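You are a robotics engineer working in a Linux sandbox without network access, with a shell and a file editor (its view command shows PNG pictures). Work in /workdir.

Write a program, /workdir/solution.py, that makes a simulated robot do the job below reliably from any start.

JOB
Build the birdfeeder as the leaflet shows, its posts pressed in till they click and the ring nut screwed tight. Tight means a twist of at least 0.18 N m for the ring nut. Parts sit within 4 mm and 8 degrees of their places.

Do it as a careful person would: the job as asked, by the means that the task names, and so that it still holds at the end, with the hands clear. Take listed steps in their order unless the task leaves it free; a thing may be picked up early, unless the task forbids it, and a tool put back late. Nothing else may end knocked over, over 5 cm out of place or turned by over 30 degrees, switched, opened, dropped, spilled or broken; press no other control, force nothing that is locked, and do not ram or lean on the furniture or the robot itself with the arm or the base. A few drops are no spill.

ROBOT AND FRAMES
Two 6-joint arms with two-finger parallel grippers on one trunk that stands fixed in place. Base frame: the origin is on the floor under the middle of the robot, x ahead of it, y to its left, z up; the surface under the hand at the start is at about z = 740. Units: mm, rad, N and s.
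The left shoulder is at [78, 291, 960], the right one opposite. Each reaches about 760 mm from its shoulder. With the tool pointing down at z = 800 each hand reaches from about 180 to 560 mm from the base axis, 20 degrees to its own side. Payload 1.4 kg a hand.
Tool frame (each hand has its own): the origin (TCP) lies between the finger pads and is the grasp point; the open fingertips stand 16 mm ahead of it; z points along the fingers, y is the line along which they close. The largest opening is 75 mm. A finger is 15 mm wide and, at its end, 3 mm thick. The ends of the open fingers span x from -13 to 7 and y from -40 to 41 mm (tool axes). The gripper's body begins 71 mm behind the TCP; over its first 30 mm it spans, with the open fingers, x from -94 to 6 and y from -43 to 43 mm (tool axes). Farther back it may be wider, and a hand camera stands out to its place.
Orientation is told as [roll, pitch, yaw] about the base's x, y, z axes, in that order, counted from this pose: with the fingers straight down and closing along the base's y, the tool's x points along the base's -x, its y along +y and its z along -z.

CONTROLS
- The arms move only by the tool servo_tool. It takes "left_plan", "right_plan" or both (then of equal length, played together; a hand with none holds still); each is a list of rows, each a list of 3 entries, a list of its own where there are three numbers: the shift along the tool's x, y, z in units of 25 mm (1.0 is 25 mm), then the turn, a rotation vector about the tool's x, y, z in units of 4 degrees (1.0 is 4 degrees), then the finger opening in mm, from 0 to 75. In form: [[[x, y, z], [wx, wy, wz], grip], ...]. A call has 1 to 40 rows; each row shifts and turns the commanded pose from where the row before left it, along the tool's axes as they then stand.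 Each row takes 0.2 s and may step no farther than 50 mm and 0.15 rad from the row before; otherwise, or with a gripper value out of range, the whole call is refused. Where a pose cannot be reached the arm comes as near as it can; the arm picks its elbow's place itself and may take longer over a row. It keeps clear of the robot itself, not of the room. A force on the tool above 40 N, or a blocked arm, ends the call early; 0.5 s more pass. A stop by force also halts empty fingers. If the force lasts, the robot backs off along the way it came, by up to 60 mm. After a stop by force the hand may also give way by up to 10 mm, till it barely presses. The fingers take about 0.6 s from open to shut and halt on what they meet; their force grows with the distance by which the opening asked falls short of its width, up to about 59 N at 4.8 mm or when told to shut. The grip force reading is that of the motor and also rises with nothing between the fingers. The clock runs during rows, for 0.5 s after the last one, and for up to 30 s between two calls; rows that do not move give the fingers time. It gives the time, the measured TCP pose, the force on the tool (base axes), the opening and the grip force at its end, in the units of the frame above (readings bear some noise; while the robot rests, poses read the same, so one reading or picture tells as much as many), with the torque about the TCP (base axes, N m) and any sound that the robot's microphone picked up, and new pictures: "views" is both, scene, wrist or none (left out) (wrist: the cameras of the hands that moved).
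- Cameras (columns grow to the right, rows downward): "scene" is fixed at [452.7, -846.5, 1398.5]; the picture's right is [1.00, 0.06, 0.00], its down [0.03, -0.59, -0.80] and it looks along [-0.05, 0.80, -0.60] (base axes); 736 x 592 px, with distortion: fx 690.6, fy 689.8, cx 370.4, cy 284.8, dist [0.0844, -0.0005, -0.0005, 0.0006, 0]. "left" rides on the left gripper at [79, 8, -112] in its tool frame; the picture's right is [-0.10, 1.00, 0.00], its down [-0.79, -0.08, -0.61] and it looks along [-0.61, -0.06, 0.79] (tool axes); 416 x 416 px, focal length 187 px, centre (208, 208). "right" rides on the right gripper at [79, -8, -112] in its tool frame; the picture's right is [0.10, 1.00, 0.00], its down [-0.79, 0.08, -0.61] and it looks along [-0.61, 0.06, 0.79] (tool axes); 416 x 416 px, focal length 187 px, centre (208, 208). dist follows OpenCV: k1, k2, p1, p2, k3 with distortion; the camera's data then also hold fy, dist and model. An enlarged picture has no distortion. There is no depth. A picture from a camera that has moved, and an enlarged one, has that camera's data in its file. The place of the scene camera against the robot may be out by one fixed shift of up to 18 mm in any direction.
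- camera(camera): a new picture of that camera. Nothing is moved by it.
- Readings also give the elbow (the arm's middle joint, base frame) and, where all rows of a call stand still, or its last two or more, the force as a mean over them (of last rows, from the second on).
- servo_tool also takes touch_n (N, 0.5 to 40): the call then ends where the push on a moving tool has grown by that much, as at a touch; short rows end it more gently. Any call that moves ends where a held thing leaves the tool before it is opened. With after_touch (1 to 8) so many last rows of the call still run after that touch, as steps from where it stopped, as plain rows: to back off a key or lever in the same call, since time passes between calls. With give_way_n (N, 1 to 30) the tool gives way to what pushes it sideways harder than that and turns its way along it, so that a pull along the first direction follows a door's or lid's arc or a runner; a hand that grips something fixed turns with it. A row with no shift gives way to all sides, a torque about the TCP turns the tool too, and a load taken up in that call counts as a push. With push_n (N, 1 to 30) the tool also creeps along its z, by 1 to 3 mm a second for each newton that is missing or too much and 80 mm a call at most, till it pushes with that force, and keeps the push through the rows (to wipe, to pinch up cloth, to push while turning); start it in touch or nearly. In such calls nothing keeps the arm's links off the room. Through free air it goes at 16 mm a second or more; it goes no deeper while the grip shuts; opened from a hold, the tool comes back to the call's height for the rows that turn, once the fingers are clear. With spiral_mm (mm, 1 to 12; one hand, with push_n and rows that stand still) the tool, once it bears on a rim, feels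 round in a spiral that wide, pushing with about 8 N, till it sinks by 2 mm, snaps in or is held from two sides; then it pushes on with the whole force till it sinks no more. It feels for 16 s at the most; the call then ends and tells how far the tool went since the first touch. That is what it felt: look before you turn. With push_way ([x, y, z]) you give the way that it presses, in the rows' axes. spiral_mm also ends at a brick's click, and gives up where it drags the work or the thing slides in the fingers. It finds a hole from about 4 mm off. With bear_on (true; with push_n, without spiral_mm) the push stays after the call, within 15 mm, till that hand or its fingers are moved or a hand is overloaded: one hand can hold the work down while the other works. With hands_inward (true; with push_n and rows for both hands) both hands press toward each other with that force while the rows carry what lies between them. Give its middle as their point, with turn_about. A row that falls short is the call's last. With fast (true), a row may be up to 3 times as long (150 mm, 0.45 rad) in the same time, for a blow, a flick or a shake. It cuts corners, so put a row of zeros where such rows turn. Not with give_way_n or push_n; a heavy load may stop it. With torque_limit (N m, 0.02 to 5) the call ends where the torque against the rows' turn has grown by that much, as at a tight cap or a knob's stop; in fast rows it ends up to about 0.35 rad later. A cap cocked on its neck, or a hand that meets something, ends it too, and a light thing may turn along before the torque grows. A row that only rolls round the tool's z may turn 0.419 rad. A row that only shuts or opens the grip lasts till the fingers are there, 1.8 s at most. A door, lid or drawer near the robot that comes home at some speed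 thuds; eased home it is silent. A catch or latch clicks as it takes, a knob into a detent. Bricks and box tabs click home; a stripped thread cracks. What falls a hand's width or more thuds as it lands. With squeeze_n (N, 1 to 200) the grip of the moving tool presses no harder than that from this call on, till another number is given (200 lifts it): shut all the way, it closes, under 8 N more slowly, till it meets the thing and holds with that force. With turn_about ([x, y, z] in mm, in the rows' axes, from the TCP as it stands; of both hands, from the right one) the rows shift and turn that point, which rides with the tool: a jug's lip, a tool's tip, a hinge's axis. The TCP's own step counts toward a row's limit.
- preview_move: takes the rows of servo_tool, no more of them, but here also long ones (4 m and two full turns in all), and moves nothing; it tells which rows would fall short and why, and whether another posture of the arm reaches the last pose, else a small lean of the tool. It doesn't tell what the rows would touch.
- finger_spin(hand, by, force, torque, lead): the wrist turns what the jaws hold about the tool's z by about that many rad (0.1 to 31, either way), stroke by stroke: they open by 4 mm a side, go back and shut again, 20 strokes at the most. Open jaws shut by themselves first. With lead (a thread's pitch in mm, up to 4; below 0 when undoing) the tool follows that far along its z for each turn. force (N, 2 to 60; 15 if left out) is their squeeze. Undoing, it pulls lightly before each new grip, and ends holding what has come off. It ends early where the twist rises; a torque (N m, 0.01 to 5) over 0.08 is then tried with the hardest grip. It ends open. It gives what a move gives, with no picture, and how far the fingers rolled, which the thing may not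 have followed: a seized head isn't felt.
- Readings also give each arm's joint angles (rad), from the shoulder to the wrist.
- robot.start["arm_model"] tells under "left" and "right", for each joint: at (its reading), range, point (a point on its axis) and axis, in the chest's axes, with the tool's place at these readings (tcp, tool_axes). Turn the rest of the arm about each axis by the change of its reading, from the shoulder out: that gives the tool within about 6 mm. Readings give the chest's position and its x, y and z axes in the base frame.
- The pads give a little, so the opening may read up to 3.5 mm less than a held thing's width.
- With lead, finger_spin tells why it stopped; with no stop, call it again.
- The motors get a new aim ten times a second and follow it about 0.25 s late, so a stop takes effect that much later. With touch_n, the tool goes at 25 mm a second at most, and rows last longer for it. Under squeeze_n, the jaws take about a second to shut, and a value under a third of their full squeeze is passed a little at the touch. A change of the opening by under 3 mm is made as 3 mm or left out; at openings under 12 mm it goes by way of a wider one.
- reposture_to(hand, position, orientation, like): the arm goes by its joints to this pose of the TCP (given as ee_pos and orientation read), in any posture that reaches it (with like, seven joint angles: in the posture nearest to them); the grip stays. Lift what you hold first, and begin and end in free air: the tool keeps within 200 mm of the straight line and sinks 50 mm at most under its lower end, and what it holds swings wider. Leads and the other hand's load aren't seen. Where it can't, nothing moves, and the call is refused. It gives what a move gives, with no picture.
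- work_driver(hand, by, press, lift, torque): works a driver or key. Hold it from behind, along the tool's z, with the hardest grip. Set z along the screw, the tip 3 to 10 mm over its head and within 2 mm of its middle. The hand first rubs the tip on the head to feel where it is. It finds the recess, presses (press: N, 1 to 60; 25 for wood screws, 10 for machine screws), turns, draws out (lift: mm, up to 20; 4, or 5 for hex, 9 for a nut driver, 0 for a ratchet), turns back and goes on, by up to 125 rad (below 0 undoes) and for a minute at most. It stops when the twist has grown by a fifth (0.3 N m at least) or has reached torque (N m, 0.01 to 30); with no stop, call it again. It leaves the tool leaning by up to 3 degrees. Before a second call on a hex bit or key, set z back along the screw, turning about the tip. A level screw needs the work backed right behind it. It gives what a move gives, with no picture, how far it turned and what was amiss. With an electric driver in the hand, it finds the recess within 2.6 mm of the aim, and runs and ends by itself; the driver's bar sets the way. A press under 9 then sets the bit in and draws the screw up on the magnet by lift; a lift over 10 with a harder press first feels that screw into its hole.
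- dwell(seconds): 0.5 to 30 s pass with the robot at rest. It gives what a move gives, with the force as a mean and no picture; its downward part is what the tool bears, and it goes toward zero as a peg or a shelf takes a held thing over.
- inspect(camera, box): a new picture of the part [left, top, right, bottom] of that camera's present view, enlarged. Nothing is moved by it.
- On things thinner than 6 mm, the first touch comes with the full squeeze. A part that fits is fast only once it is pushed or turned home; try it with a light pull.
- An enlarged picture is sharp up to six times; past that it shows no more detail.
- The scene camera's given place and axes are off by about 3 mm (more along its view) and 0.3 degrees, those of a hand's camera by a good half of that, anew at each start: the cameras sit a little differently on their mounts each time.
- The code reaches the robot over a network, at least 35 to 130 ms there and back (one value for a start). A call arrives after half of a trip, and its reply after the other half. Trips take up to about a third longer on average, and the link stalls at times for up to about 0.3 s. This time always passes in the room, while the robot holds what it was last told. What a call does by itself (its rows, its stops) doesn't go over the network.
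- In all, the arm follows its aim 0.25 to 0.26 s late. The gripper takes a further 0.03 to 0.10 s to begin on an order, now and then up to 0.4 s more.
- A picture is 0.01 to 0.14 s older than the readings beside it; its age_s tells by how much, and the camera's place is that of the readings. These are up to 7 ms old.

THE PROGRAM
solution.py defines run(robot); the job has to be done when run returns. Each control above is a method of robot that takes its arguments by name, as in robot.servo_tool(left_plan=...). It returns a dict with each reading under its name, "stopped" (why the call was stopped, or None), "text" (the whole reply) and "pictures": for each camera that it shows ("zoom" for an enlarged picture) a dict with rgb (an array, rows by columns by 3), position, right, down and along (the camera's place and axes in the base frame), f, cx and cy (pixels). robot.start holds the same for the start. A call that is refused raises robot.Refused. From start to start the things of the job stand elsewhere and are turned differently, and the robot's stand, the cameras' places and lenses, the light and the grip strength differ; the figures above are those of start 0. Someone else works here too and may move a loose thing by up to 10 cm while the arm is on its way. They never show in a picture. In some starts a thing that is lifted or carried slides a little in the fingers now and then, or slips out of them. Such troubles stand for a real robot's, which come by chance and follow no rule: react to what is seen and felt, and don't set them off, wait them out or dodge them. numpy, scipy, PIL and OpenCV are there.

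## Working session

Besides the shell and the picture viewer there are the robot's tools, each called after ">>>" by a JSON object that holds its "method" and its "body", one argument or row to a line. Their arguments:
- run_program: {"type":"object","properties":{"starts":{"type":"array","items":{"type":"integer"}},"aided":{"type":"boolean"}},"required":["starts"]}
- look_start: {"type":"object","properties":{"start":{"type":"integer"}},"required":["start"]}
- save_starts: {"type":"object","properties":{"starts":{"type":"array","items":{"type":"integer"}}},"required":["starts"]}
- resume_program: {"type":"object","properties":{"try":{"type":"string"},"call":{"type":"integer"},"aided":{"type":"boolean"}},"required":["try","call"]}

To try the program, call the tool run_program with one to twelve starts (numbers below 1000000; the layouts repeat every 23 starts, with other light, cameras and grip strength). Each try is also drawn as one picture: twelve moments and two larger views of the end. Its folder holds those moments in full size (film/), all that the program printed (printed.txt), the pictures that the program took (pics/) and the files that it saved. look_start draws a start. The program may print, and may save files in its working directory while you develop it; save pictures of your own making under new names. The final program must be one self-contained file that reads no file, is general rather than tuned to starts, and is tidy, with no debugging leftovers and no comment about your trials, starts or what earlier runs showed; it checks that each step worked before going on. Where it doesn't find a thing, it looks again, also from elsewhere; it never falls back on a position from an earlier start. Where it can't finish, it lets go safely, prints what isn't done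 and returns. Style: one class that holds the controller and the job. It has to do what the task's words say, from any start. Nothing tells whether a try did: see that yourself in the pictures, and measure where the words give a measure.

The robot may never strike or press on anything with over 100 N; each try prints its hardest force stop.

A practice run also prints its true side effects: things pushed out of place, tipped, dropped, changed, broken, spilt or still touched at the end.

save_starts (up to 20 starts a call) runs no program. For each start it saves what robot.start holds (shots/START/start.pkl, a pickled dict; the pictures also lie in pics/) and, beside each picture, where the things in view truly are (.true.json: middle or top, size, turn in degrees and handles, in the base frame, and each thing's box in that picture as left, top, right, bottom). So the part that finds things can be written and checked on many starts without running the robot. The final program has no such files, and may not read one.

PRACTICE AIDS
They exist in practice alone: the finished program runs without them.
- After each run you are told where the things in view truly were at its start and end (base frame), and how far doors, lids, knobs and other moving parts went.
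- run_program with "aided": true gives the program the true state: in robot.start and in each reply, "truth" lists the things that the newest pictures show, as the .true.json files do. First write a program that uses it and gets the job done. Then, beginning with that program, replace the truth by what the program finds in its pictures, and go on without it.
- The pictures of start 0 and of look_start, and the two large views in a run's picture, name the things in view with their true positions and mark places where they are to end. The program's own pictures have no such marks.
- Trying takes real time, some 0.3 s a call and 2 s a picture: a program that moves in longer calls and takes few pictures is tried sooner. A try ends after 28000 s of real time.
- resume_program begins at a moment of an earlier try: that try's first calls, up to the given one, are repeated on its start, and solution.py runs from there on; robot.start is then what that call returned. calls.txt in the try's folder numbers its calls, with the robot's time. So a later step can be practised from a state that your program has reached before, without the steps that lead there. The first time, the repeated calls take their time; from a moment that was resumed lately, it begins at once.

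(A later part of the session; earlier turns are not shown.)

>>> {"method": "run_program", "body": {
  "starts": [90,91,92,93,94,95,96,97,98,99,100,101]
}}

```text
start 90: the program ran to its end; ended at 1557 s after 989 calls; force stops 0; side effects: none; picture: runs/069_start90/film.png
truly, at the start (base frame, mm): birdfeeder base middle [471.0, -54.0, 851.0], turned -84.0 degrees; seed cone middle [595.0, 156.0, 761.0], turned -79.0 degrees; amber pane middle [523.0, -283.0, 798.0], turned -90.0 degrees; bird perch middle [307.0, -247.0, 761.0], turned 129.0 degrees; amber pane middle [523.0, -407.0, 798.0], turned -90.0 degrees; bird perch middle [331.0, -417.0, 761.0], turned -73.0 degrees; amber pane middle [471.0, -283.0, 798.0], turned -90.0 degrees; bird perch middle [289.0, -6.0, 761.0], turned 57.0 degrees; amber pane middle [471.0, -407.0, 798.0], turned -90.0 degrees; bird perch middle [664.0, -359.0, 761.0], turned 49.0 degrees; jelly cup middle [481.0, 185.0, 753.0], turned 21.0 degrees; jelly cup middle [645.0, 2.0, 753.0], turned 108.0 degrees; top frame middle [364.0, 277.0, 746.0], turned 82.0 degrees; birdfeeder roof middle [560.0, 359.0, 773.0], turned 16.0 degrees; roof washer middle [520.0, 118.0, 742.0], turned -60.0 degrees; corner post middle [580.0, -240.0, 812.0], turned -90.0 degrees
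truly, at the end (base frame, mm): birdfeeder base middle [466.0, -57.0, 851.0], turned -88.0 degrees; amber pane middle [421.0, -58.0, 818.0], turned -88.0 degrees; bird perch middle [463.0, 50.0, 769.0], turned -178.0 degrees; amber pane middle [467.0, -101.0, 818.0], turned 2.0 degrees; bird perch middle [469.0, -164.0, 769.0], turned 2.0 degrees; amber pane middle [465.0, -12.0, 818.0], turned -178.0 degrees; bird perch middle [573.0, -54.0, 769.0], turned 92.0 degrees; bird perch middle [359.0, -60.0, 769.0], turned 92.0 degrees; jelly cup middle [389.0, -139.0, 761.0], turned -37.0 degrees; jelly cup middle [384.0, 20.0, 761.0], turned 112.0 degrees; top frame middle [466.0, -57.0, 880.0], turned -88.0 degrees; birdfeeder roof middle [466.0, -58.0, 913.0], turned 3.0 degrees; roof washer middle [466.0, -58.0, 948.0], turned -152.0 degrees; corner post middle [512.0, -101.0, 816.0], turned 1.0 degrees; corner post middle [509.0, -11.0, 816.0], turned -89.0 degrees; corner post middle [422.0, -103.0, 816.0], turned -88.0 degrees
Setback: the washer was not where it had been.
The birdfeeder is built.

start 91: the program ran to its end; ended at 1606 s after 1021 calls; force stops 0; side effects: none; picture: runs/069_start91/film.png
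truly, at the start (base frame, mm): birdfeeder base middle [506.0, 144.0, 851.0], turned 91.0 degrees; seed cone middle [301.0, 299.0, 761.0], turned 76.0 degrees; amber pane middle [473.0, -83.0, 798.0], turned -90.0 degrees; bird perch middle [244.0, -199.0, 761.0], turned 45.0 degrees; amber pane middle [473.0, -207.0, 798.0], turned -90.0 degrees; bird perch middle [363.0, -357.0, 746.0], turned -16.0 degrees; amber pane middle [421.0, -83.0, 798.0], turned -90.0 degrees; bird perch middle [294.0, -30.0, 761.0], turned -134.0 degrees; amber pane middle [421.0, -207.0, 798.0], turned -90.0 degrees; bird perch middle [478.0, -373.0, 761.0], turned -146.0 degrees; jelly cup middle [277.0, 64.0, 753.0], turned -108.0 degrees; top frame middle [398.0, 572.0, 746.0], turned 31.0 degrees; birdfeeder roof middle [609.0, 538.0, 773.0], turned 3.0 degrees; roof washer middle [578.0, 317.0, 742.0], turned 106.0 degrees; corner post middle [530.0, -40.0, 812.0], turned -90.0 degrees; corner post middle [530.0, -110.0, 812.0], turned -90.0 degrees
truly, at the end (base frame, mm): birdfeeder base middle [470.0, 144.0, 851.0], turned 91.0 degrees; amber pane middle [470.0, 189.0, 818.0], turned 1.0 degrees; bird perch middle [364.0, 142.0, 769.0], turned 91.0 degrees; bird perch middle [469.0, 250.0, 769.0], turned 1.0 degrees; jelly cup middle [548.0, 224.0, 761.0], turned 18.0 degrees; birdfeeder roof middle [471.0, 144.0, 913.0], turned 0.0 degrees; roof washer middle [471.0, 144.0, 948.0], turned 92.0 degrees; corner post middle [515.0, 189.0, 816.0], turned -179.0 degrees; corner post middle [425.0, 188.0, 816.0], turned -90.0 degrees; ring nut middle [471.0, 143.0, 973.0], turned -49.0 degrees; parts holder middle [425.0, -145.0, 749.0], turned -90.0 degrees
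Setback: the left arm was stopped on its way.
The birdfeeder is built.

start 92: the program ran to its end; ended at 933 s after 643 calls; force stops 0; side effects: none; picture: runs/069_start92/film.png
truly, at the start (base frame, mm): birdfeeder base middle [435.0, 100.0, 851.0], turned -90.0 degrees; seed cone middle [310.0, 356.0, 761.0], turned 91.0 degrees; amber pane middle [468.0, -137.0, 798.0], turned -91.0 degrees; bird perch middle [251.0, -178.0, 761.0], turned -146.0 degrees; amber pane middle [467.0, -261.0, 798.0], turned -91.0 degrees; bird perch middle [589.0, 35.0, 761.0], turned -104.0 degrees; amber pane middle [416.0, -137.0, 798.0], turned -91.0 degrees; bird perch middle [252.0, 0.0, 761.0], turned -43.0 degrees; amber pane middle [415.0, -261.0, 798.0], turned -91.0 degrees; bird perch middle [654.0, -365.0, 761.0], turned -112.0 degrees; jelly cup middle [609.0, 178.0, 753.0], turned 144.0 degrees; jelly cup middle [259.0, 202.0, 753.0], turned -123.0 degrees; top frame middle [291.0, 491.0, 746.0], turned -169.0 degrees; birdfeeder roof middle [606.0, 424.0, 773.0], turned -77.0 degrees; roof washer middle [252.0, 98.0, 742.0], turned 177.0 degrees; corner post middle [526.0, -95.0, 812.0], turned -91.0 degrees
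truly, at the end (base frame, mm): birdfeeder base middle [436.0, 99.0, 851.0], turned -90.0 degrees; amber pane middle [435.0, 144.0, 818.0], turned 0.0 degrees; bird perch middle [436.0, 206.0, 769.0], turned 1.0 degrees; amber pane middle [391.0, 98.0, 818.0], turned -90.0 degrees; bird perch middle [437.0, -8.0, 769.0], turned -180.0 degrees; amber pane middle [481.0, 99.0, 818.0], turned -90.0 degrees; bird perch middle [542.0, 100.0, 769.0], turned 91.0 degrees; amber pane middle [435.0, 54.0, 818.0], turned -180.0 degrees; bird perch middle [749.0, -403.0, 746.0], turned -112.0 degrees; jelly cup middle [356.0, 178.0, 761.0], turned 162.0 degrees; jelly cup middle [357.0, 19.0, 761.0], turned -1.0 degrees; top frame middle [291.0, 491.0, 746.0], turned -169.0 degrees; birdfeeder roof middle [606.0, 424.0, 773.0], turned -77.0 degrees; roof washer middle [252.0, 98.0, 742.0], turned 177.0 degrees; corner post middle [480.0, 144.0, 816.0], turned -179.0 degrees; corner post middle [391.0, 54.0, 816.0], turned 0.0 degrees
Setback: the cone was not where it had been.
Setback: the perch was not gripped well.
Setback: the perch cannot be brought to its place.
Setback: the perch cannot be brought to its place.
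Setback: the perch cannot be brought to its place.
Setback: the perch cannot be brought to its place.
Setback: the perch cannot be brought to its place.
Setback: the perch cannot be brought to its place.
Not done: 1 of the parts "perch" not put in; 1 of the parts "frame" not put in; 1 of the parts "roof" not put in; 1 of the parts "washer" not put in; 1 of the parts "nut" not put in; the ring nut is not screwed tight.
EXC

start 93: the program ran to its end; ended at 1495 s after 982 calls; force stops 0; side effects: none; picture: runs/069_start93/film.png
truly, at the start (base frame, mm): birdfeeder base middle [513.0, 71.0, 851.0], turned -102.0 degrees; seed cone middle [531.0, 294.0, 761.0], turned -78.0 degrees; amber pane middle [523.0, -183.0, 798.0], turned -90.0 degrees; bird perch middle [415.0, -94.0, 761.0], turned -174.0 degrees; amber pane middle [523.0, -307.0, 798.0], turned -90.0 degrees; bird perch middle [513.0, -497.0, 761.0], turned 49.0 degrees; amber pane middle [471.0, -183.0, 798.0], turned -90.0 degrees; bird perch middle [651.0, -195.0, 761.0], turned 116.0 degrees; amber pane middle [471.0, -307.0, 798.0], turned -90.0 degrees; bird perch middle [315.0, -86.0, 761.0], turned -103.0 degrees; jelly cup middle [318.0, 60.0, 753.0], turned 82.0 degrees; jelly cup middle [390.0, 266.0, 753.0], turned 48.0 degrees; top frame middle [362.0, 489.0, 746.0], turned -22.0 degrees; birdfeeder roof middle [603.0, 452.0, 773.0], turned 88.0 degrees; roof washer middle [329.0, 297.0, 742.0], turned 50.0 degrees; corner post middle [580.0, -140.0, 812.0], turned -90.0 degrees
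truly, at the end (base frame, mm): birdfeeder base middle [486.0, 70.0, 851.0], turned -104.0 degrees; bird perch middle [590.0, 45.0, 769.0], turned -103.0 degrees; amber pane middle [442.0, 81.0, 818.0], turned 76.0 degrees; amber pane middle [497.0, 114.0, 818.0], turned -14.0 degrees; bird perch middle [382.0, 95.0, 769.0], turned -103.0 degrees; bird perch middle [512.0, 174.0, 769.0], turned -14.0 degrees; jelly cup middle [391.0, 11.0, 761.0], turned -156.0 degrees; jelly cup middle [427.0, 165.0, 761.0], turned -58.0 degrees; birdfeeder roof middle [487.0, 69.0, 913.0], turned 76.0 degrees; roof washer middle [487.0, 69.0, 948.0], turned 112.0 degrees; corner post middle [453.0, 124.0, 816.0], turned -104.0 degrees; corner post middle [540.0, 103.0, 816.0], turned -13.0 degrees; corner post middle [519.0, 15.0, 816.0], turned -14.0 degrees; ring nut middle [486.0, 69.0, 973.0], turned -42.0 degrees; parts holder middle [475.0, -245.0, 749.0], turned -90.0 degrees
Setback: the nut did not come up with the hand.
The birdfeeder is built.

start 94: the program ran to its end; ended at 2565 s after 1312 calls; force stops 2, the hardest at 52 N; side effects: none; picture: runs/069_start94/film.png
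truly, at the start (base frame, mm): birdfeeder base middle [464.0, 138.0, 851.0], turned 79.0 degrees; seed cone middle [528.0, 373.0, 761.0], turned -154.0 degrees; amber pane middle [473.0, -83.0, 798.0], turned -90.0 degrees; bird perch middle [262.0, -297.0, 761.0], turned 49.0 degrees; amber pane middle [473.0, -207.0, 798.0], turned -90.0 degrees; bird perch middle [665.0, -298.0, 761.0], turned 84.0 degrees; amber pane middle [421.0, -83.0, 798.0], turned -90.0 degrees; bird perch middle [261.0, -111.0, 761.0], turned -34.0 degrees; amber pane middle [421.0, -207.0, 798.0], turned -90.0 degrees; bird perch middle [268.0, 27.0, 761.0], turned 42.0 degrees; jelly cup middle [233.0, 116.0, 753.0], turned 2.0 degrees; jelly cup middle [408.0, 349.0, 753.0], turned -97.0 degrees; top frame middle [293.0, 463.0, 746.0], turned 171.0 degrees; birdfeeder roof middle [526.0, 541.0, 773.0], turned -102.0 degrees; roof washer middle [263.0, 173.0, 742.0], turned -168.0 degrees; corner post middle [530.0, -40.0, 812.0], turned -90.0 degrees
truly, at the end (base frame, mm): birdfeeder base middle [534.0, 465.0, 851.0], turned 155.0 degrees; seed cone middle [533.0, 465.0, 769.0], turned -104.0 degrees; amber pane middle [514.0, 424.0, 818.0], turned -25.0 degrees; bird perch middle [630.0, 419.0, 769.0], turned 65.0 degrees; bird perch middle [489.0, 369.0, 770.0], turned 155.0 degrees; amber pane middle [493.0, 485.0, 818.0], turned 65.0 degrees; bird perch middle [580.0, 563.0, 770.0], turned 155.0 degrees; bird perch middle [437.0, 511.0, 769.0], turned -115.0 degrees; jelly cup middle [638.0, 503.0, 761.0], turned 8.0 degrees; jelly cup middle [495.0, 570.0, 761.0], turned 13.0 degrees; birdfeeder roof middle [534.0, 465.0, 913.0], turned -119.0 degrees; roof washer middle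 [534.0, 465.0, 949.0], turned -28.0 degrees; corner post middle [513.0, 525.0, 816.0], turned -115.0 degrees; corner post middle [474.0, 444.0, 816.0], turned -25.0 degrees; corner post middle [556.0, 406.0, 816.0], turned 65.0 degrees; ring nut middle [449.0, 323.0, 747.0], turned -163.0 degrees
Setback: the base was not where it had been.
Setback: the roof was not where it had been.
Setback: the left hand met something.
Setback: the left hand is held back.
Setback: the base was not where it had been.
Setback: the base was not where it had been.
Setback: the left arm was stopped on its way.
Setback: the left hand is held back.
Setback: the left hand met something.
Setback: the left hand is held back.
Not done: 1 of the parts "nut" not put in; the ring nut is not screwed tight.

start 95: the program ran to its end; ended at 1524 s after 951 calls; force stops 0; side effects: none; picture: runs/069_start95/film.png
truly, at the start (base frame, mm): birdfeeder base middle [440.0, 4.0, 851.0], turned 178.0 degrees; seed cone middle [614.0, 95.0, 761.0], turned -104.0 degrees; amber pane middle [473.0, -233.0, 798.0], turned -90.0 degrees; bird perch middle [627.0, -221.0, 761.0], turned 79.0 degrees; amber pane middle [473.0, -357.0, 798.0], turned -90.0 degrees; bird perch middle [617.0, -455.0, 761.0], turned 180.0 degrees; amber pane middle [421.0, -233.0, 798.0], turned -90.0 degrees; bird perch middle [442.0, -510.0, 761.0], turned 17.0 degrees; amber pane middle [421.0, -357.0, 798.0], turned -90.0 degrees; bird perch middle [275.0, -488.0, 761.0], turned 140.0 degrees; jelly cup middle [609.0, -74.0, 753.0], turned 143.0 degrees; jelly cup middle [298.0, 194.0, 753.0], turned 105.0 degrees; top frame middle [311.0, 375.0, 746.0], turned 95.0 degrees; birdfeeder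 roof middle [607.0, 387.0, 773.0], turned 65.0 degrees; roof washer middle [372.0, 216.0, 742.0], turned 47.0 degrees; corner post middle [530.0, -190.0, 812.0], turned -90.0 degrees
truly, at the end (base frame, mm): birdfeeder base middle [447.0, -4.0, 851.0], turned 175.0 degrees; bird perch middle [341.0, 5.0, 769.0], turned 85.0 degrees; amber pane middle [444.0, -48.0, 818.0], turned -5.0 degrees; bird perch middle [554.0, -13.0, 769.0], turned 85.0 degrees; bird perch middle [438.0, -110.0, 769.0], turned 175.0 degrees; jelly cup middle [375.0, 82.0, 761.0], turned 52.0 degrees; birdfeeder roof middle [447.0, -4.0, 913.0], turned -7.0 degrees; roof washer middle [447.0, -4.0, 948.0], turned 99.0 degrees; corner post middle [399.0, -45.0, 816.0], turned -95.0 degrees; corner post middle [488.0, -52.0, 816.0], turned -4.0 degrees; ring nut middle [447.0, -4.0, 973.0], turned -77.0 degrees; parts holder middle [425.0, -295.0, 749.0], turned -90.0 degrees
Setback: the roof was not where it had been.
The birdfeeder is built.

start 96: the program ran to its end; ended at 1567 s after 1007 calls; force stops 0; side effects: none; picture: runs/069_start96/film.png
truly, at the start (base frame, mm): birdfeeder base middle [453.0, 140.0, 851.0], turned -83.0 degrees; seed cone middle [557.0, 351.0, 761.0], turned -43.0 degrees; amber pane middle [423.0, -83.0, 798.0], turned -90.0 degrees; bird perch middle [211.0, -45.0, 761.0], turned -50.0 degrees; amber pane middle [423.0, -207.0, 798.0], turned -90.0 degrees; bird perch middle [207.0, -197.0, 761.0], turned 93.0 degrees; amber pane middle [371.0, -83.0, 798.0], turned -90.0 degrees; bird perch middle [259.0, 170.0, 761.0], turned -116.0 degrees; amber pane middle [371.0, -207.0, 798.0], turned -90.0 degrees; bird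 perch middle [335.0, -327.0, 761.0], turned -20.0 degrees; jelly cup middle [187.0, 223.0, 753.0], turned -131.0 degrees; jelly cup middle [233.0, 65.0, 753.0], turned -65.0 degrees; top frame middle [332.0, 550.0, 746.0], turned -47.0 degrees; birdfeeder roof middle [571.0, 543.0, 773.0], turned -156.0 degrees; roof washer middle [358.0, 323.0, 742.0], turned 63.0 degrees; corner post middle [480.0, -40.0, 812.0], turned -90.0 degrees
truly, at the end (base frame, mm): birdfeeder base middle [474.0, 178.0, 851.0], turned -85.0 degrees; amber pane middle [478.0, 133.0, 818.0], turned 6.0 degrees; bird perch middle [465.0, 285.0, 769.0], turned 6.0 degrees; amber pane middle [430.0, 174.0, 818.0], turned -85.0 degrees; bird perch middle [581.0, 188.0, 769.0], turned -85.0 degrees; amber pane middle [470.0, 223.0, 818.0], turned 5.0 degrees; jelly cup middle [388.0, 248.0, 761.0], turned -79.0 degrees; birdfeeder roof middle [475.0, 177.0, 913.0], turned -176.0 degrees; roof washer middle [474.0, 178.0, 948.0], turned -22.0 degrees; corner post middle [515.0, 227.0, 816.0], turned -174.0 degrees; corner post middle [523.0, 138.0, 816.0], turned 6.0 degrees; corner post middle [425.0, 219.0, 816.0], turned 6.0 degrees; corner post middle [434.0, 129.0, 816.0], turned -84.0 degrees; ring nut middle [474.0, 179.0, 973.0], turned 93.0 degrees; parts holder middle [375.0, -145.0, 749.0], turned -90.0 degrees
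Setback: the base was moved while the arms were being calibrated.
The birdfeeder is built.
EXC

start 97: the program ran to its end; ended at 1496 s after 950 calls; force stops 0; side effects: none; picture: runs/069_start97/film.png
truly, at the start (base frame, mm): birdfeeder base middle [430.0, 62.0, 851.0], turned 95.0 degrees; seed cone middle [621.0, 207.0, 761.0], turned -121.0 degrees; amber pane middle [480.0, -178.0, 798.0], turned -91.0 degrees; bird perch middle [607.0, 53.0, 761.0], turned 102.0 degrees; amber pane middle [478.0, -302.0, 798.0], turned -91.0 degrees; bird perch middle [629.0, -185.0, 761.0], turned -95.0 degrees; amber pane middle [428.0, -178.0, 798.0], turned -91.0 degrees; bird perch middle [331.0, -108.0, 761.0], turned 28.0 degrees; amber pane middle [426.0, -302.0, 798.0], turned -91.0 degrees; bird perch middle [398.0, -402.0, 761.0], turned -5.0 degrees; jelly cup middle [643.0, -36.0, 753.0], turned -176.0 degrees; jelly cup middle [463.0, 251.0, 753.0], turned 58.0 degrees; top frame middle [395.0, 468.0, 746.0], turned -90.0 degrees; birdfeeder roof middle [685.0, 387.0, 773.0], turned 56.0 degrees; roof washer middle [269.0, 102.0, 742.0], turned 79.0 degrees; corner post middle [538.0, -136.0, 812.0], turned -91.0 degrees
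truly, at the end (base frame, mm): birdfeeder base middle [431.0, 72.0, 851.0], turned 90.0 degrees; seed cone middle [431.0, 72.0, 769.0], turned -134.0 degrees; amber pane middle [432.0, 118.0, 818.0], turned 0.0 degrees; bird perch middle [431.0, 179.0, 769.0], turned -179.0 degrees; amber pane middle [386.0, 72.0, 818.0], turned -90.0 degrees; bird perch middle [325.0, 72.0, 769.0], turned -90.0 degrees; bird perch middle [432.0, -35.0, 769.0], turned 0.0 degrees; jelly cup middle [352.0, 151.0, 761.0], turned 122.0 degrees; birdfeeder roof middle [431.0, 72.0, 913.0], turned -1.0 degrees; roof washer middle [432.0, 72.0, 948.0], turned 107.0 degrees; corner post middle [476.0, 117.0, 816.0], turned -180.0 degrees; corner post middle [387.0, 27.0, 816.0], turned -90.0 degrees; corner post middle [386.0, 117.0, 816.0], turned -89.0 degrees; corner post middle [477.0, 27.0, 816.0], turned 0.0 degrees; ring nut middle [432.0, 73.0, 973.0], turned 83.0 degrees; parts holder middle [431.0, -240.0, 749.0], turned -91.0 degrees
The birdfeeder is built.

start 98: the program ran to its end; ended at 1627 s after 979 calls; force stops 0; side effects: none; picture: runs/069_start98/film.png
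truly, at the start (base frame, mm): birdfeeder base middle [479.0, -10.0, 851.0], turned 91.0 degrees; seed cone middle [426.0, 209.0, 761.0], turned -15.0 degrees; amber pane middle [473.0, -233.0, 798.0], turned -90.0 degrees; bird perch middle [630.0, -496.0, 761.0], turned 118.0 degrees; amber pane middle [473.0, -357.0, 798.0], turned -90.0 degrees; bird perch middle [264.0, -448.0, 761.0], turned -13.0 degrees; amber pane middle [421.0, -233.0, 798.0], turned -90.0 degrees; bird perch middle [658.0, -347.0, 761.0], turned -81.0 degrees; amber pane middle [421.0, -357.0, 798.0], turned -90.0 degrees; bird perch middle [492.0, -507.0, 761.0], turned -121.0 degrees; jelly cup middle [554.0, 166.0, 753.0], turned -107.0 degrees; jelly cup middle [244.0, 68.0, 753.0], turned -40.0 degrees; top frame middle [333.0, 448.0, 746.0], turned -90.0 degrees; birdfeeder roof middle [589.0, 342.0, 773.0], turned -164.0 degrees; roof washer middle [330.0, 144.0, 742.0], turned -100.0 degrees; corner post middle [530.0, -190.0, 812.0], turned -90.0 degrees
truly, at the end (base frame, mm): birdfeeder base middle [468.0, 14.0, 851.0], turned 76.0 degrees; seed cone middle [468.0, 14.0, 769.0], turned -104.0 degrees; amber pane middle [424.0, 25.0, 818.0], turned -104.0 degrees; bird perch middle [494.0, 118.0, 769.0], turned 166.0 degrees; amber pane middle [458.0, -29.0, 818.0], turned -14.0 degrees; bird perch middle [443.0, -90.0, 769.0], turned -14.0 degrees; amber pane middle [512.0, 3.0, 818.0], turned -104.0 degrees; bird perch middle [365.0, 40.0, 769.0], turned 76.0 degrees; amber pane middle [479.0, 58.0, 818.0], turned -14.0 degrees; bird perch middle [572.0, -12.0, 769.0], turned -104.0 degrees; jelly cup middle [564.0, 72.0, 761.0], turned 164.0 degrees; jelly cup middle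 [527.0, -81.0, 761.0], turned -99.0 degrees; birdfeeder roof middle [468.0, 15.0, 913.0], turned 166.0 degrees; roof washer middle [468.0, 15.0, 948.0], turned -69.0 degrees; corner post middle [414.0, -19.0, 816.0], turned -104.0 degrees; corner post middle [501.0, -40.0, 816.0], turned -15.0 degrees
The birdfeeder is built.

start 99: the program ran to its end; ended at 1830 s after 1111 calls; force stops 0; side effects: none; picture: runs/069_start99/film.png
truly, at the start (base frame, mm): birdfeeder base middle [350.0, 23.0, 851.0], turned -91.0 degrees; seed cone middle [559.0, 175.0, 761.0], turned -175.0 degrees; amber pane middle [453.0, -221.0, 798.0], turned -88.0 degrees; bird perch middle [619.0, -354.0, 761.0], turned -72.0 degrees; amber pane middle [458.0, -345.0, 798.0], turned -88.0 degrees; bird perch middle [352.0, -356.0, 765.0], turned -88.0 degrees; amber pane middle [401.0, -222.0, 798.0], turned -88.0 degrees; bird perch middle [280.0, -174.0, 761.0], turned 56.0 degrees; amber pane middle [406.0, -346.0, 798.0], turned -88.0 degrees; bird perch middle [242.0, -327.0, 761.0], turned -81.0 degrees; jelly cup middle [569.0, -94.0, 753.0], turned 18.0 degrees; jelly cup middle [354.0, 199.0, 753.0], turned -95.0 degrees; top frame middle [308.0, 368.0, 746.0], turned 133.0 degrees; birdfeeder roof middle [618.0, 351.0, 773.0], turned 99.0 degrees; roof washer middle [494.0, 221.0, 742.0], turned 118.0 degrees; corner post middle [509.0, -176.0, 812.0], turned -88.0 degrees
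truly, at the end (base frame, mm): birdfeeder base middle [346.0, 30.0, 851.0], turned -94.0 degrees; seed cone middle [346.0, 30.0, 769.0], turned 165.0 degrees; bird perch middle [240.0, 38.0, 769.0], turned 86.0 degrees; bird perch middle [454.0, 23.0, 769.0], turned 86.0 degrees; amber pane middle [343.0, -15.0, 818.0], turned 176.0 degrees; bird perch middle [339.0, -77.0, 769.0], turned -4.0 degrees; bird perch middle [353.0, 137.0, 769.0], turned -4.0 degrees; jelly cup middle [263.0, -44.0, 761.0], turned -16.0 degrees; jelly cup middle [273.0, 115.0, 761.0], turned -135.0 degrees; top frame middle [346.0, 30.0, 880.0], turned 177.0 degrees; birdfeeder roof middle [346.0, 30.0, 913.0], turned -4.0 degrees; roof washer middle [346.0, 29.0, 948.0], turned 169.0 degrees; corner post middle [395.0, 72.0, 816.0], turned -94.0 degrees; corner post middle [298.0, -12.0, 816.0], turned -94.0 degrees; corner post middle [388.0, -18.0, 816.0], turned -94.0 degrees; corner post middle [305.0, 78.0, 816.0], turned 86.0 degrees
Setback: the post did not stay in its place.
The birdfeeder is built.

start 100: the program ran to its end; ended at 1510 s after 995 calls; force stops 0; side effects: none; picture: runs/069_start100/film.png
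truly, at the start (base frame, mm): birdfeeder base middle [450.0, 31.0, 851.0], turned -98.0 degrees; seed cone middle [521.0, 257.0, 761.0], turned 84.0 degrees; amber pane middle [515.0, -195.0, 798.0], turned -92.0 degrees; bird perch middle [273.0, -85.0, 761.0], turned 61.0 degrees; amber pane middle [510.0, -319.0, 798.0], turned -92.0 degrees; bird perch middle [278.0, -211.0, 761.0], turned 86.0 degrees; amber pane middle [463.0, -193.0, 798.0], turned -92.0 degrees; bird perch middle [263.0, 55.0, 761.0], turned 66.0 degrees; amber pane middle [458.0, -317.0, 798.0], turned -92.0 degrees; bird perch middle [329.0, -374.0, 761.0], turned 101.0 degrees; jelly cup middle [271.0, 173.0, 753.0], turned 8.0 degrees; jelly cup middle [358.0, 204.0, 753.0], turned -118.0 degrees; top frame middle [304.0, 397.0, 746.0], turned -9.0 degrees; birdfeeder roof middle [505.0, 429.0, 773.0], turned -154.0 degrees; roof washer middle [384.0, 271.0, 742.0], turned 107.0 degrees; corner post middle [574.0, -154.0, 812.0], turned -92.0 degrees
truly, at the end (base frame, mm): birdfeeder base middle [448.0, 33.0, 851.0], turned -104.0 degrees; amber pane middle [437.0, -10.0, 818.0], turned 166.0 degrees; bird perch middle [474.0, 137.0, 769.0], turned 166.0 degrees; amber pane middle [404.0, 44.0, 818.0], turned -104.0 degrees; bird perch middle [344.0, 59.0, 769.0], turned 76.0 degrees; amber pane middle [459.0, 77.0, 818.0], turned 166.0 degrees; bird perch middle [552.0, 7.0, 769.0], turned 76.0 degrees; amber pane middle [491.0, 22.0, 818.0], turned -104.0 degrees; bird perch middle [422.0, -71.0, 769.0], turned 166.0 degrees; jelly cup middle [352.0, -25.0, 761.0], turned 132.0 degrees; jelly cup middle [390.0, 129.0, 761.0], turned -88.0 degrees; birdfeeder roof middle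 [447.0, 33.0, 913.0], turned 165.0 degrees; roof washer middle [447.0, 33.0, 948.0], turned 48.0 degrees; corner post middle [393.0, 1.0, 816.0], turned -14.0 degrees; corner post middle [416.0, 88.0, 816.0], turned -104.0 degrees; corner post middle [503.0, 66.0, 816.0], turned -13.0 degrees
Setback: the cup was not where it had been.
Setback: the base was not where it had been.
The birdfeeder is built.

start 101: the program ran to its end; ended at 1591 s after 1026 calls; force stops 0; side effects: none; picture: runs/069_start101/film.png
truly, at the start (base frame, mm): birdfeeder base middle [418.0, -60.0, 851.0], turned 175.0 degrees; seed cone middle [404.0, 134.0, 761.0], turned 75.0 degrees; amber pane middle [473.0, -283.0, 798.0], turned -90.0 degrees; bird perch middle [431.0, -509.0, 761.0], turned 41.0 degrees; amber pane middle [473.0, -407.0, 798.0], turned -90.0 degrees; bird perch middle [737.0, -428.0, 761.0], turned 159.0 degrees; amber pane middle [421.0, -283.0, 798.0], turned -90.0 degrees; bird perch middle [247.0, -154.0, 761.0], turned -87.0 degrees; amber pane middle [421.0, -407.0, 798.0], turned -90.0 degrees; bird perch middle [249.0, -311.0, 761.0], turned 57.0 degrees; jelly cup middle [286.0, 180.0, 753.0], turned -159.0 degrees; jelly cup middle [577.0, 127.0, 753.0], turned -162.0 degrees; top frame middle [334.0, 298.0, 746.0], turned -12.0 degrees; birdfeeder roof middle [548.0, 335.0, 773.0], turned -142.0 degrees; roof washer middle [226.0, 76.0, 742.0], turned 91.0 degrees; corner post middle [530.0, -240.0, 812.0], turned -90.0 degrees
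truly, at the end (base frame, mm): birdfeeder base middle [416.0, -59.0, 851.0], turned 172.0 degrees; seed cone middle [416.0, -59.0, 769.0], turned -13.0 degrees; amber pane middle [372.0, -53.0, 818.0], turned -98.0 degrees; amber pane middle [411.0, -103.0, 818.0], turned -8.0 degrees; bird perch middle [310.0, -44.0, 769.0], turned -98.0 degrees; bird perch middle [522.0, -73.0, 769.0], turned -98.0 degrees; amber pane middle [422.0, -14.0, 818.0], turned -8.0 degrees; bird perch middle [402.0, -165.0, 769.0], turned -8.0 degrees; jelly cup middle [506.0, 8.0, 761.0], turned -170.0 degrees; jelly cup middle [348.0, 29.0, 761.0], turned 129.0 degrees; top frame middle [416.0, -59.0, 880.0], turned 172.0 degrees; birdfeeder roof middle [416.0, -59.0, 913.0], turned 174.0 degrees; roof washer middle [417.0, -58.0, 948.0], turned 55.0 degrees; corner post middle [455.0, -109.0, 816.0], turned -8.0 degrees; corner post middle [467.0, -20.0, 816.0], turned -8.0 degrees; corner post middle [378.0, -8.0, 816.0], turned -98.0 degrees
Setback: the cup was not where it had been.
The birdfeeder is built.
EXC
```

```bash
cd /workdir; grep "RAISED\|left the tool\|BUG\|drawn" runs/069_start94/log.txt | grep -v "install RAISED" | uniq | cut -c1-170 | head -30; cat runs/069_start94/state/index.txt | tr '\n' ';' | cut -c1-2000
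```

```text
[555 816s 1138w] line_up RAISED the base was not where it had been
[758 1061s 1434w] grasp RAISED the roof was not where it had been
[758 1061s 1434w] take RAISED the roof was not where it had been
[826 1159s 1579w] grasp RAISED the left hand met something
[826 1159s 1579w] take RAISED the left hand met something
[869 1207s 1691w] enter RAISED the left hand is held back
[952 1418s 2121w] line_up RAISED the base was not where it had been
[1036 1661s 2546w] line_up RAISED the base was not where it had been
[1119 1909s 2973w] set_down RAISED the left arm was stopped on its way
[1203 2187s 3478w] set_down RAISED the left hand is held back
[1288 2524s 4080w] set_down RAISED the left hand met something
[1296 2540s 4102w] set_down RAISED the left hand is held back
[1296 2540s 4102w] withdraw RAISED the left hand is held back
112 201.6 247.5 449.3 1035.1 272.4 -203.6 934.3;133 230.2 461.5 142.7 1021.6 503.5 -5.3 1037.3;142 249.1 463.2 143.6 1030.4 503.8 -5.0 1037.5;164 288.6 519.3 185.6 887.2 427.4 12.1 893.1;177 300.4 517.4 180.7 897.1 427.2 12.2 892.8;199 339.7 481.7 229.2 899.6 502.1 84.5 890.2;211 353.1 481.9 229.1 899.5 500.5 85.2 897.0;233 390.1 419.0 188.4 901.9 428.8 50.3 892.7;260 416.6 418.3 188.3 912.1 428.8 50.3 892.7;282 451.5 474.4 264.8 900.7 415.2 103.2 889.5;334 495.0 474.0 265.5 900.3 416.6 101.0 897.3;355 524.1 375.6 166.8 962.0 515.8 137.2 991.4;371 542.8 375.4 166.8 961.9 515.5 139.9 1003.6;392 575.8 469.7 179.6 1007.5 426.2 64.2 946.5;401 588.5 471.5 179.1 1017.3 426.2 64.2 946.0;424 622.5 466.3 304.1 957.0 475.0 89.8 989.6;437 640.0 466.4 303.7 956.7 478.4 89.0 1003.4;460 673.9 361.7 273.2 991.2 425.0 142.7 995.7;481 698.2 361.6 273.2 991.2 425.2 142.4 1006.4;502 731.1 560.9 201.5 804.6 538.6 8.7 914.7;510 738.6 562.0 202.4 820.9 538.8 8.8 914.7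;530 776.2 528.8 38.6 804.6 306.9 -51.0 887.7;538 782.2 528.3 38.3 818.6 306.8 -51.0 887.5;555 816.0 566.9 80.6 835.6 251.7 -437.8 1028.4;569 837.9 519.9 236.6 830.8 316.9 83.1 945.8;577 844.6 520.9 237.2 839.4 317.0 83.3 945.9;596 870.9 247.4 449.0 1034.3 359.8 -386.8 832.6;622 901.3 544.2 231.8 927.5 563.7 73.7 813.6;641 917.2 544.1 231.8 927.2 566.8 74.7 826.8;662 944.9 273.9 129.3 934.9 446.2 32.3 821.4;677 957.9 273.7 129.4 934.6 448.2 32.4 831.4;698 988.3 291.9 288.4 901.3 362.2 158.8 822.2;713 999.8 291.8 288.2 901.2 362.7 157.8 833.0;735 1034.3 425.5 143.6 918.0 561.2 -33.3 970.9;747 1046.3 425.9 145.8 1003.5 561.4 -33.2 970.6;758 1061.3 426.1 508.4 885.3 252.6 -438.1 1030.3;782 1092.7 460.8 139.1 1042.7 305.9 59.3 1023.8;792 1107.1 461.8 137.5 1058.9 305.9 59.3 1023.7;812 1138.2 464.6 135.6 992.2 349.2 84.6 1021.7;821 1147.2 468.4 133.3 1004.4 349.2 84.5 1021.5;826 1159.3 306.6 87.9 799.4 250.5 -438.6 1028.2;856 1195.8 468.0 123.1 979.8 460.9 -156.5 1086.3;869 1207.0 467.7 120.2 970.0 460.6 -157.4 1085.4;952 1418.4 
```

View /workdir/runs/069_start94/film.png

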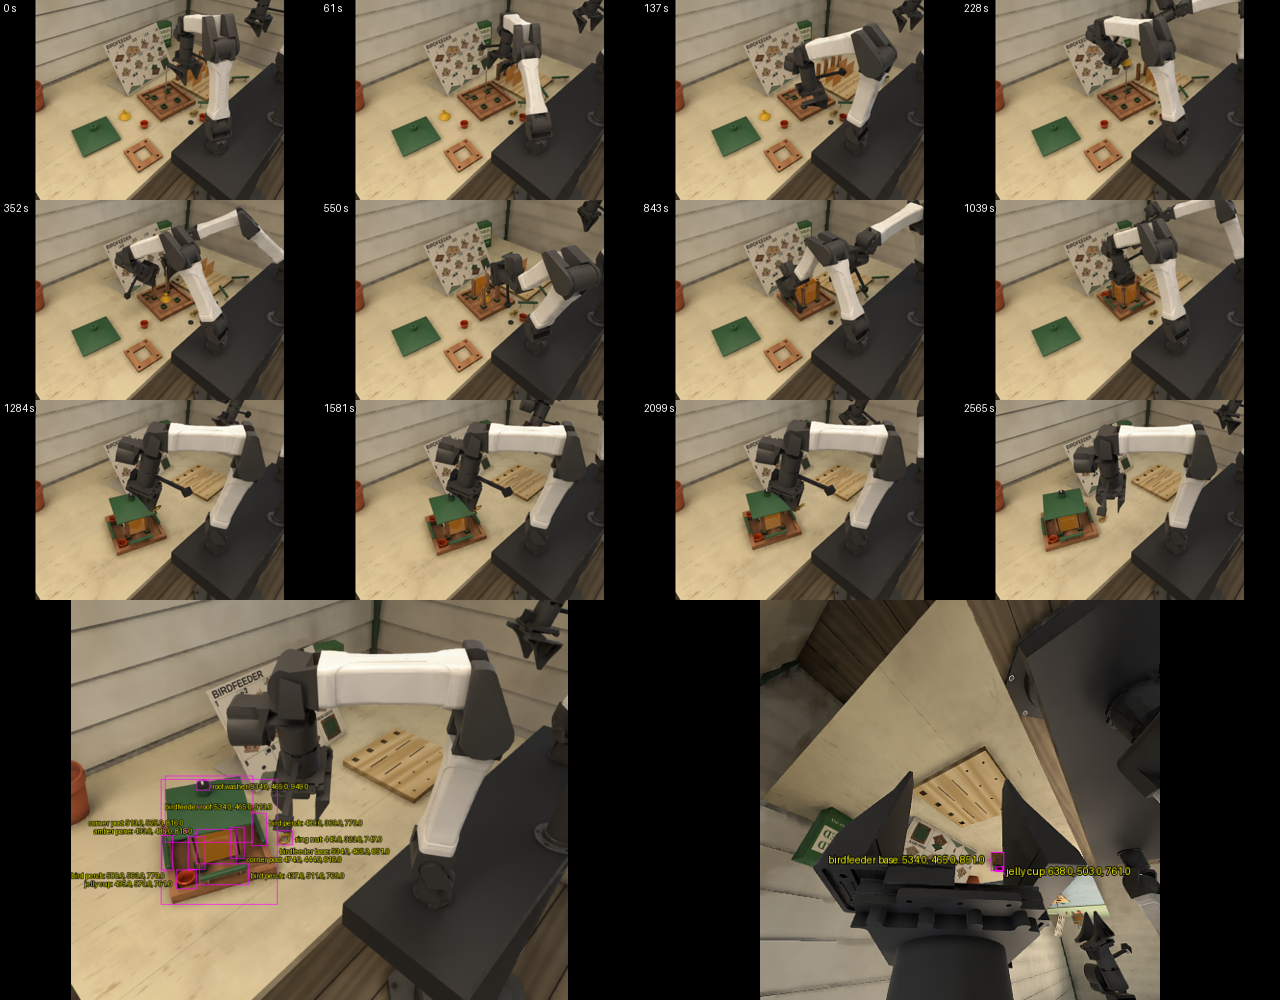

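```bash
cd /workdir && awk -F'[][ ]' '$2>=821 && $2<=880' runs/069_start94/log.txt | grep -v "CHECKP\|-> None\|scan\|measure_load\|install RAISED" | cut -c1-180 | head -80; sed -n '869,880p' runs/069_start94/calls.txt | cut -c1-200
```

```text
[821 1147s 1563w]   fit confirm washer q0.85 47 [-1.28 -0.79 -0.3   0.    0.06 -0.  ]
[821 1147s 1563w]   fit confirm washer q0.87 48 [-1.38 -0.74 -0.16  0.02  0.18 -0.  ]
[821 1147s 1563w] install nut
[821 1147s 1563w] search ['base', 'rack', 'nut'] 
[821 1147s 1563w] plan   nut
[821 1147s 1564w]   plan left v9.3 [284.85  95.62] -103/35/0 -> [0. 0.] -135/-66/0 rel 0.0 grip [-5.04 10.16  9.46]
[821 1147s 1564w] take 
[822 1152s 1566w] grasp 
[824 1157s 1570w]   fit measure nut q0.88 86 [ 2.85 -0.22  2.18 -6.15 22.06 -2.26]
[826 1158s 1579w]    reply {'stopped': 'stopped in row 1 (left hand): the arm was blocked (forearm on something outside); the commanded pose is now the measured one'} []
[826 1159s 1579w] grasp RAISED the left hand met something
[826 1159s 1579w] take RAISED the left hand met something
[828 1159s 1582w] TROUBLE the left hand met something []
[829 1161s 1587w] install nut
[829 1161s 1587w] find_base left
[832 1167s 1595w]   fit find_base base q0.81 699 [17.9  -6.69 -0.22 -0.03  0.23  1.76]
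[832 1167s 1595w] search ['base', 'rack', 'nut'] 
[832 1167s 1595w] plan   nut
[832 1167s 1596w]   plan left v12.4 [287.58  95.25] -101/35/0 -> [0. 0.] -139/-65/0 rel 0.0 grip [-1.04 11.24  9.69]
[832 1167s 1596w] take 
[832 1167s 1596w] grasp 
[835 1172s 1599w]   fit measure nut q0.92 89 [-0.6  -1.22 -0.19 -1.48  2.9  -0.12]
[838 1174s 1601w]   fit measure nut q0.89 86 [ 1.1  -0.19 -0.66 -1.12  0.79  0.16]
[840 1176s 1603w]   fit measure nut q0.92 88 [ 0.03 -1.04 -0.71 -0.81  0.39 -0.11]
[844 1180s 1606w]   held 16.8 [ 0.71 -0.   -0.25 -0.    0.    0.  ]
[846 1182s 1609w] line_up 
[846 1182s 1609w] line_up 
[849 1190s 1619w]   fit fit_feeder capped q0.84 114 [ 0.79 -3.22 -1.35 -0.08 -0.81 -0.73]
[849 1190s 1619w] watch  
[851 1194s 1625w]   fit fit_feeder capped q0.80 201 [-0.49  6.97  1.52  0.23  0.36  0.32]
[851 1194s 1625w]   eye [ -38.83 -428.5   116.17] 84/61/0
[852 1194s 1626w]   fit fit_feeder capped q0.77 85 [-0.07  0.14  0.1   0.    0.   -0.03]
[853 1194s 1627w]   fit fit_feeder capped q0.53 82 [-0.66  0.1  -0.1   0.01 -0.    0.  ]
[853 1194s 1627w]   seen None [ 3.44 -0.36 18.05] rot [0.49 2.07 0.79] F [-0.3, 1.0, 1.4] lag [1.98 0.23 7.4 ] w 16.6
[854 1196s 1628w]     step<line_up [ 1.96 -0.62 13.83] rot [0.35 0.25 0.22] F [0.3, -0.6, 0.7] lag [ 0.73 -1.43  7.5 ] w 16.6
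[855 1196s 1629w]   fit fit_feeder capped q0.87 69 [ 0.03 -0.01  0.46 -0.01 -0.02 -0.  ]
[856 1196s 1630w]   fit fit_feeder capped q0.61 78 [ 0.35 -0.01 -0.08  0.01 -0.01  0.  ]
[856 1196s 1630w]   seen None [ 0.31  0.05 12.94] rot [0.07 0.08 0.2 ] F [0.3, -0.6, 0.7] lag [ 1.75 -0.11  8.13] w 16.6
[856 1196s 1630w]   offset [ 0.31  0.05 12.94]
[856 1196s 1630w] enter 
[857 1197s 1631w]     step<enter [ 1.5  -0.81  9.14] rot [-0.09  0.09  0.25] F [-0.7, 2.9, 0.5] lag [ 0.62 -1.41  6.31] w 16.6
[858 1197s 1632w]   fit fit_feeder capped q0.92 60 [-0.38 -0.   -0.59  0.04  0.06  0.02]
[859 1197s 1633w]   fit fit_feeder capped q0.63 67 [ 1.01 -0.11 -0.02 -0.   -0.01 -0.  ]
[859 1197s 1633w]   seen None [0.07 0.03 8.92] rot [ 0.05 -0.23  0.14] F [-0.7, 2.9, 0.5] lag [ 1.73 -0.06  7.41] w 16.6
[860 1199s 1636w]     glide<enter [ 1.58 -0.72  2.09] rot [ 0.83 -0.5  -0.36] F [1.3, -4.3, 1.4] lag [ 0.82 -1.51  4.49] w 16.6
[862 1200s 1645w]   fit fit_feeder capped q0.91 51 [-0.55 -0.31  0.85  0.02 -0.07  0.25]
[863 1200s 1647w]   fit fit_feeder capped q0.57 36 [-0.93 -0.39 -0.38 -0.01  0.   -0.  ]
[863 1200s 1649w]   seen None [-1.15  0.45  0.96] rot [ 0.58  0.02 -1.14] F [0.0, -1.0, -0.7] lag [ 2.84  1.67 13.85] w 16.6
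[864 1204s 1665w]     step<aim_at_mouth [1.   0.69 2.08] rot [-0.32  1.22 -0.44] F [-1.0, -0.7, -2.4] lag [ 3.1   0.31 17.38] w 16.5
[865 1204s 1666w]   fit fit_feeder capped q0.93 55 [-0.98  0.97  0.62  0.02 -0.03 -0.15]
[866 1204s 1676w]   fit fit_feeder capped q0.60 37 [-1.16 -0.17 -0.11 -0.    0.01  0.  ]
[866 1204s 1676w]   seen None [-1.02  0.58  0.92] rot [ 0.73 -0.14 -0.37] F [-1.0, -0.7, -2.4] lag [ 4.43  1.53 18.21] w 16.5
[867 1207s 1686w]     step<aim_at_mouth [-0.76 -1.61  2.19] rot [-0.32  1.14 -0.07] F [-2.2, 2.1, -3.7] lag [ 2.58  2.57 21.76] w 16.5
[868 1207s 1687w]   fit fit_feeder capped q0.92 54 [ 1.4  -1.25  0.37 -0.02 -0.07  0.48]
[869 1207s 1690w]   fit fit_feeder capped q0.63 43 [ 1.83 -0.11  0.32 -0.01 -0.   -0.  ]
[869 1207s 1691w]   seen None [-1.18  0.45  1.1 ] rot [ 0.75 -0.26 -0.62] F [-2.2, 2.1, -3.7] lag [ 3.67  3.85 22.76] w 16.5
[869 1207s 1691w] enter RAISED the left hand is held back
[871 1207s 1699w] TROUBLE the left hand is held back []
[872 1210s 1704w]     glide<reach [-3.53  2.79  2.85] rot [-1.16  3.44 -0.67] F [-0.2, 0.8, -8.9] lag [ 2.    2.23 19.25] w 16.4
[872 1210s 1704w] install nut
[872 1210s 1704w] find_base right
[873 1211s 1709w]     glide<travel [-3.21  2.86  0.38] rot [-1.37  3.81 -0.58] F [-1.1, 1.6, 0.9] lag [-0.1 -0.3  2.4] w 16.4
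[876 1219s 1766w]   fit find_base base q0.21 214 [ 59.    85.92   6.93  -0.4   -0.76 -13.45]
[878 1228s 1783w]   fit find_base base q0.20 213 [ 57.58  84.82   7.45  -0.43  -0.35 -13.03]
[880 1237s 1801w]   fit find_base base q0.21 214 [ 57.19  84.77   7.29  -0.43  -0.67 -11.75]
[880 1237s 1801w] strayed base
[880 1237s 1801w] search ['base'] 
869 1207.3 s inspect
870 1209.0 s camera
871 1209.1 s camera
872 1209.9 s servo_tool
873 1210.8 s servo_tool
874 1217.0 s servo_tool
875 1219.4 s servo_tool
876 1219.5 s inspect
877 1227.9 s servo_tool
878 1228.0 s inspect
879 1236.8 s servo_tool
880 1236.9 s inspect
```

```bash
cd /workdir && n=$(grep "not gripped well" runs/069_start92/log.txt | head -1 | awk -F'[][ ]' '{print $2}'); awk -F'[][ ]' -v n=$n '$2>=n-22 && $2<=n+16' runs/069_start92/log.txt | grep -v "CHECKP\|-> None\|measure_load\|install RAISED\|plan   perch" | cut -c1-180 | head -60; grep "identify perch\|plan .* \[65\|plan .* \[6[0-9][0-9]" runs/069_start92/log.txt | cut -c1-160 | head -20
```

```text
[568 841s 1157w]   fit fit_feeder base q0.81 119 [ 0.13  0.03 -0.04 -0.04 -0.01 -0.04]
[568 841s 1160w]   seen None [-1.99 -0.23 25.02] rot [ 0.41 -0.06  0.06] F [0.3, -0.3, 1.9] lag [-0.58 -1.01 -0.36] w 11.0
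[568 841s 1160w]   offset [-1.99 -0.23 25.02]
[568 841s 1160w] enter 
[569 844s 1163w]     step<enter [ 0.43 -1.31 17.75] rot [ 0.1   0.03 -0.11] F [0.6, 0.1, 0.5] lag [ 0.68 -0.61 -0.11] w 11.0
[570 844s 1164w]   fit fit_feeder base q0.90 110 [ 0.63 -0.79  0.08  0.02 -0.02 -0.09]
[571 844s 1166w]   fit fit_feeder base q0.78 109 [ 0.15 -0.04  0.02 -0.02 -0.02  0.06]
[571 844s 1166w]   seen None [-0.27 -0.9  17.34] rot [ 0.06  0.03 -0.09] F [0.6, 0.1, 0.5] lag [-0.11 -0.62  0.22] w 11.0
[572 847s 1168w]     step<aim_at_mouth [ 0.3  -0.78 18.39] rot [-0.02  0.01  0.02] F [-0.3, 0.5, 2.1] lag [ 0.48 -0.25 -0.31] w 11.0
[573 847s 1169w]   fit fit_feeder base q0.89 111 [-0.   -0.37 -0.29  0.01  0.01 -0.03]
[574 847s 1170w]   fit fit_feeder base q0.80 109 [ 0.08  0.03  0.   -0.04  0.01 -0.  ]
[574 847s 1174w]   seen None [-0.13 -0.15 18.18] rot [-0.05  0.    0.02] F [-0.3, 0.5, 2.1] lag [-0.13 -0.37  0.19] w 11.0
[575 850s 1176w]     glide<enter [ 0.67 -1.14 10.04] rot [-0.04 -0.02  0.06] F [0.4, 0.3, 1.2] lag [ 0.88  0.35 -0.79] w 11.0
[575 850s 1176w] lower 
[576 851s 1178w]     glide<lower [ 0.8  -0.34  0.27] rot [-0.3  -0.11  0.05] F [-4.5, -2.7, 9.6] lag [ 0.13  0.27 -2.98] w 11.0
[576 851s 1178w] let_go 
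[579 854s 1184w] confirm 
[580 854s 1184w]   fit confirm perch q0.89 74 [0.39 0.79 1.64 0.24 0.24 0.4 ]
[580 854s 1184w]   fit confirm perch q0.88 70 [ 8.87  3.1   1.11  3.46 -3.08 -0.07]
[580 854s 1184w] install perch
[580 854s 1184w] search ['base', 'rack', 'perch'] 
[580 854s 1184w]   plan right v-0.2 [ 657.47 -367.04] 67/26/-28 -> [  -0. -107.] 90/24/0 rel 0.0 grip [-2.7  -0.02 45.46]
[580 854s 1184w] take 
[581 857s 1186w] grasp 
[583 861s 1189w]   fit measure perch q0.92 84 [-1.58  4.18 -0.67  0.04 -0.05  0.29]
[586 863s 1190w]   fit measure perch q0.86 76 [ 0.08  1.35 -0.25  0.45 -0.45  0.3 ]
[588 864s 1192w]    reply {'heard': 'thud'} []
[590 866s 1193w] grasp RAISED the perch was not gripped well
[590 866s 1193w] take RAISED the perch was not gripped well
[592 866s 1194w] TROUBLE the perch was not gripped well []
[593 869s 1196w] install perch
[593 869s 1196w] find_base left
[595 872s 1198w]   fit find_base base q0.82 1138 [-0.16  2.7   0.03  0.09 -0.22  0.28]
[595 872s 1198w] search ['base', 'rack', 'perch'] 
[597 878s 1202w] scan right ['perch']
[599 878s 1205w]   identify perch OK s0.61/0.88 q0.71 83 [ 768.5 -410.5  744.1  -73.8  -51.9   55. ]
[599 878s 1205w]   no plan
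[599 878s 1206w] plan  
[599 878s 1206w]   no plan
[599 878s 1206w] plan  
[599 878s 1206w]   no plan
[601 878s 1207w] TROUBLE the perch cannot be brought to its place []
[601 878s 1207w] install perch
[601 878s 1207w] find_base left
[603 883s 1210w]   fit find_base base q0.82 1128 [ 0.03  0.36 -0.17  0.13 -0.24  0.01]
[603 883s 1210w] search ['base', 'rack', 'perch'] 
[605 887s 1212w] scan right ['perch']
[71 127s 118w]   identify perch no s0.49/0.51 q0.41 47 [729.  209.9 741.  -58.  -76.   81.4]
[77 131s 126w]   identify perch no s0.53/0.56 q0.43 49 [721.  213.  743.  -60.1 -74.4  80.8]
[81 136s 133w]   identify perch OK s0.55/0.59 q0.89 59 [591.3  35.2 739.4  -0.   -0.2  75.9]
[82 136s 134w]   identify perch no s0.35/0.52 q0.43 49 [730.5 214.5 741.5 -59.7 -74.7  80.9]
[85 139s 140w]   identify perch no s0.45/0.52 q0.41 46 [730.4 216.  741.9 -60.1 -74.4  80.8]
[88 143s 145w]   identify perch no s0.51/0.47 q0.40 36 [652.7 190.7 742.3  59.7  74.7  81. ]
[91 146s 149w]   identify perch no s0.38/0.50 q0.34 40 [660.  204.7 740.6  -0.8   0.7 101.9]
[94 152s 155w]   identify perch OK s0.88/0.90 q0.91 109 [250.   -2.7 740.4  -0.3   0.3 137. ]
[95 152s 157w]   identify perch no s0.61/0.54 q0.82 32 [ 145.2  -60.8  781.  -152.4  -95.8    0.2]
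[98 156s 163w]   identify perch no s0.47/0.46 q0.40 44 [729.2 207.  741.9 -59.1 -75.4  81.4]
[101 160s 168w]   identify perch no s0.38/0.51 q0.41 50 [ 688.4  196.4  780.2 -110.7 -140.8   -1.2]
[105 170s 177w]   identify perch OK s0.84/0.88 q0.89 105 [ 247.4 -177.3  740.7    0.1   -0.1   33.9]
[111 181s 194w]   identify perch no s0.35/0.46 q0.39 46 [720.3 208.6 742.5 -59.8 -74.5  80.9]
[117 194s 216w]   identify perch OK s0.54/0.63 q0.87 62 [ 657.5 -367.   737.3   -0.1    0.    67.9]
[455 672s 916w]   plan left v7.3 [610.09 178.07] -61/45/0 -> [-79. -79.] -44/45/0 rel 0.0 grip [-1.93  3.36 32.24]
[599 878s 1205w]   identify perch OK s0.61/0.88 q0.71 83 [ 768.5 -410.5  744.1  -73.8  -51.9   55. ]
[607 887s 1215w]   identify perch OK s0.68/0.84 q0.68 80 [ 770.2 -410.2  743.2  -73.8  -52.1   54.5]
[615 897s 1227w]   identify perch OK s0.65/0.86 q0.72 84 [ 768.7 -409.9  744.   -73.7  -51.9   55.2]
[623 906s 1237w]   identify perch OK s0.60/0.87 q0.73 85 [ 768.9 -409.8  743.8  -73.8  -51.9   55. ]
[631 915s 1248w]   identify perch OK s0.61/0.86 q0.68 80 [ 768.3 -409.7  744.   -73.9  -51.8   55.1]
```

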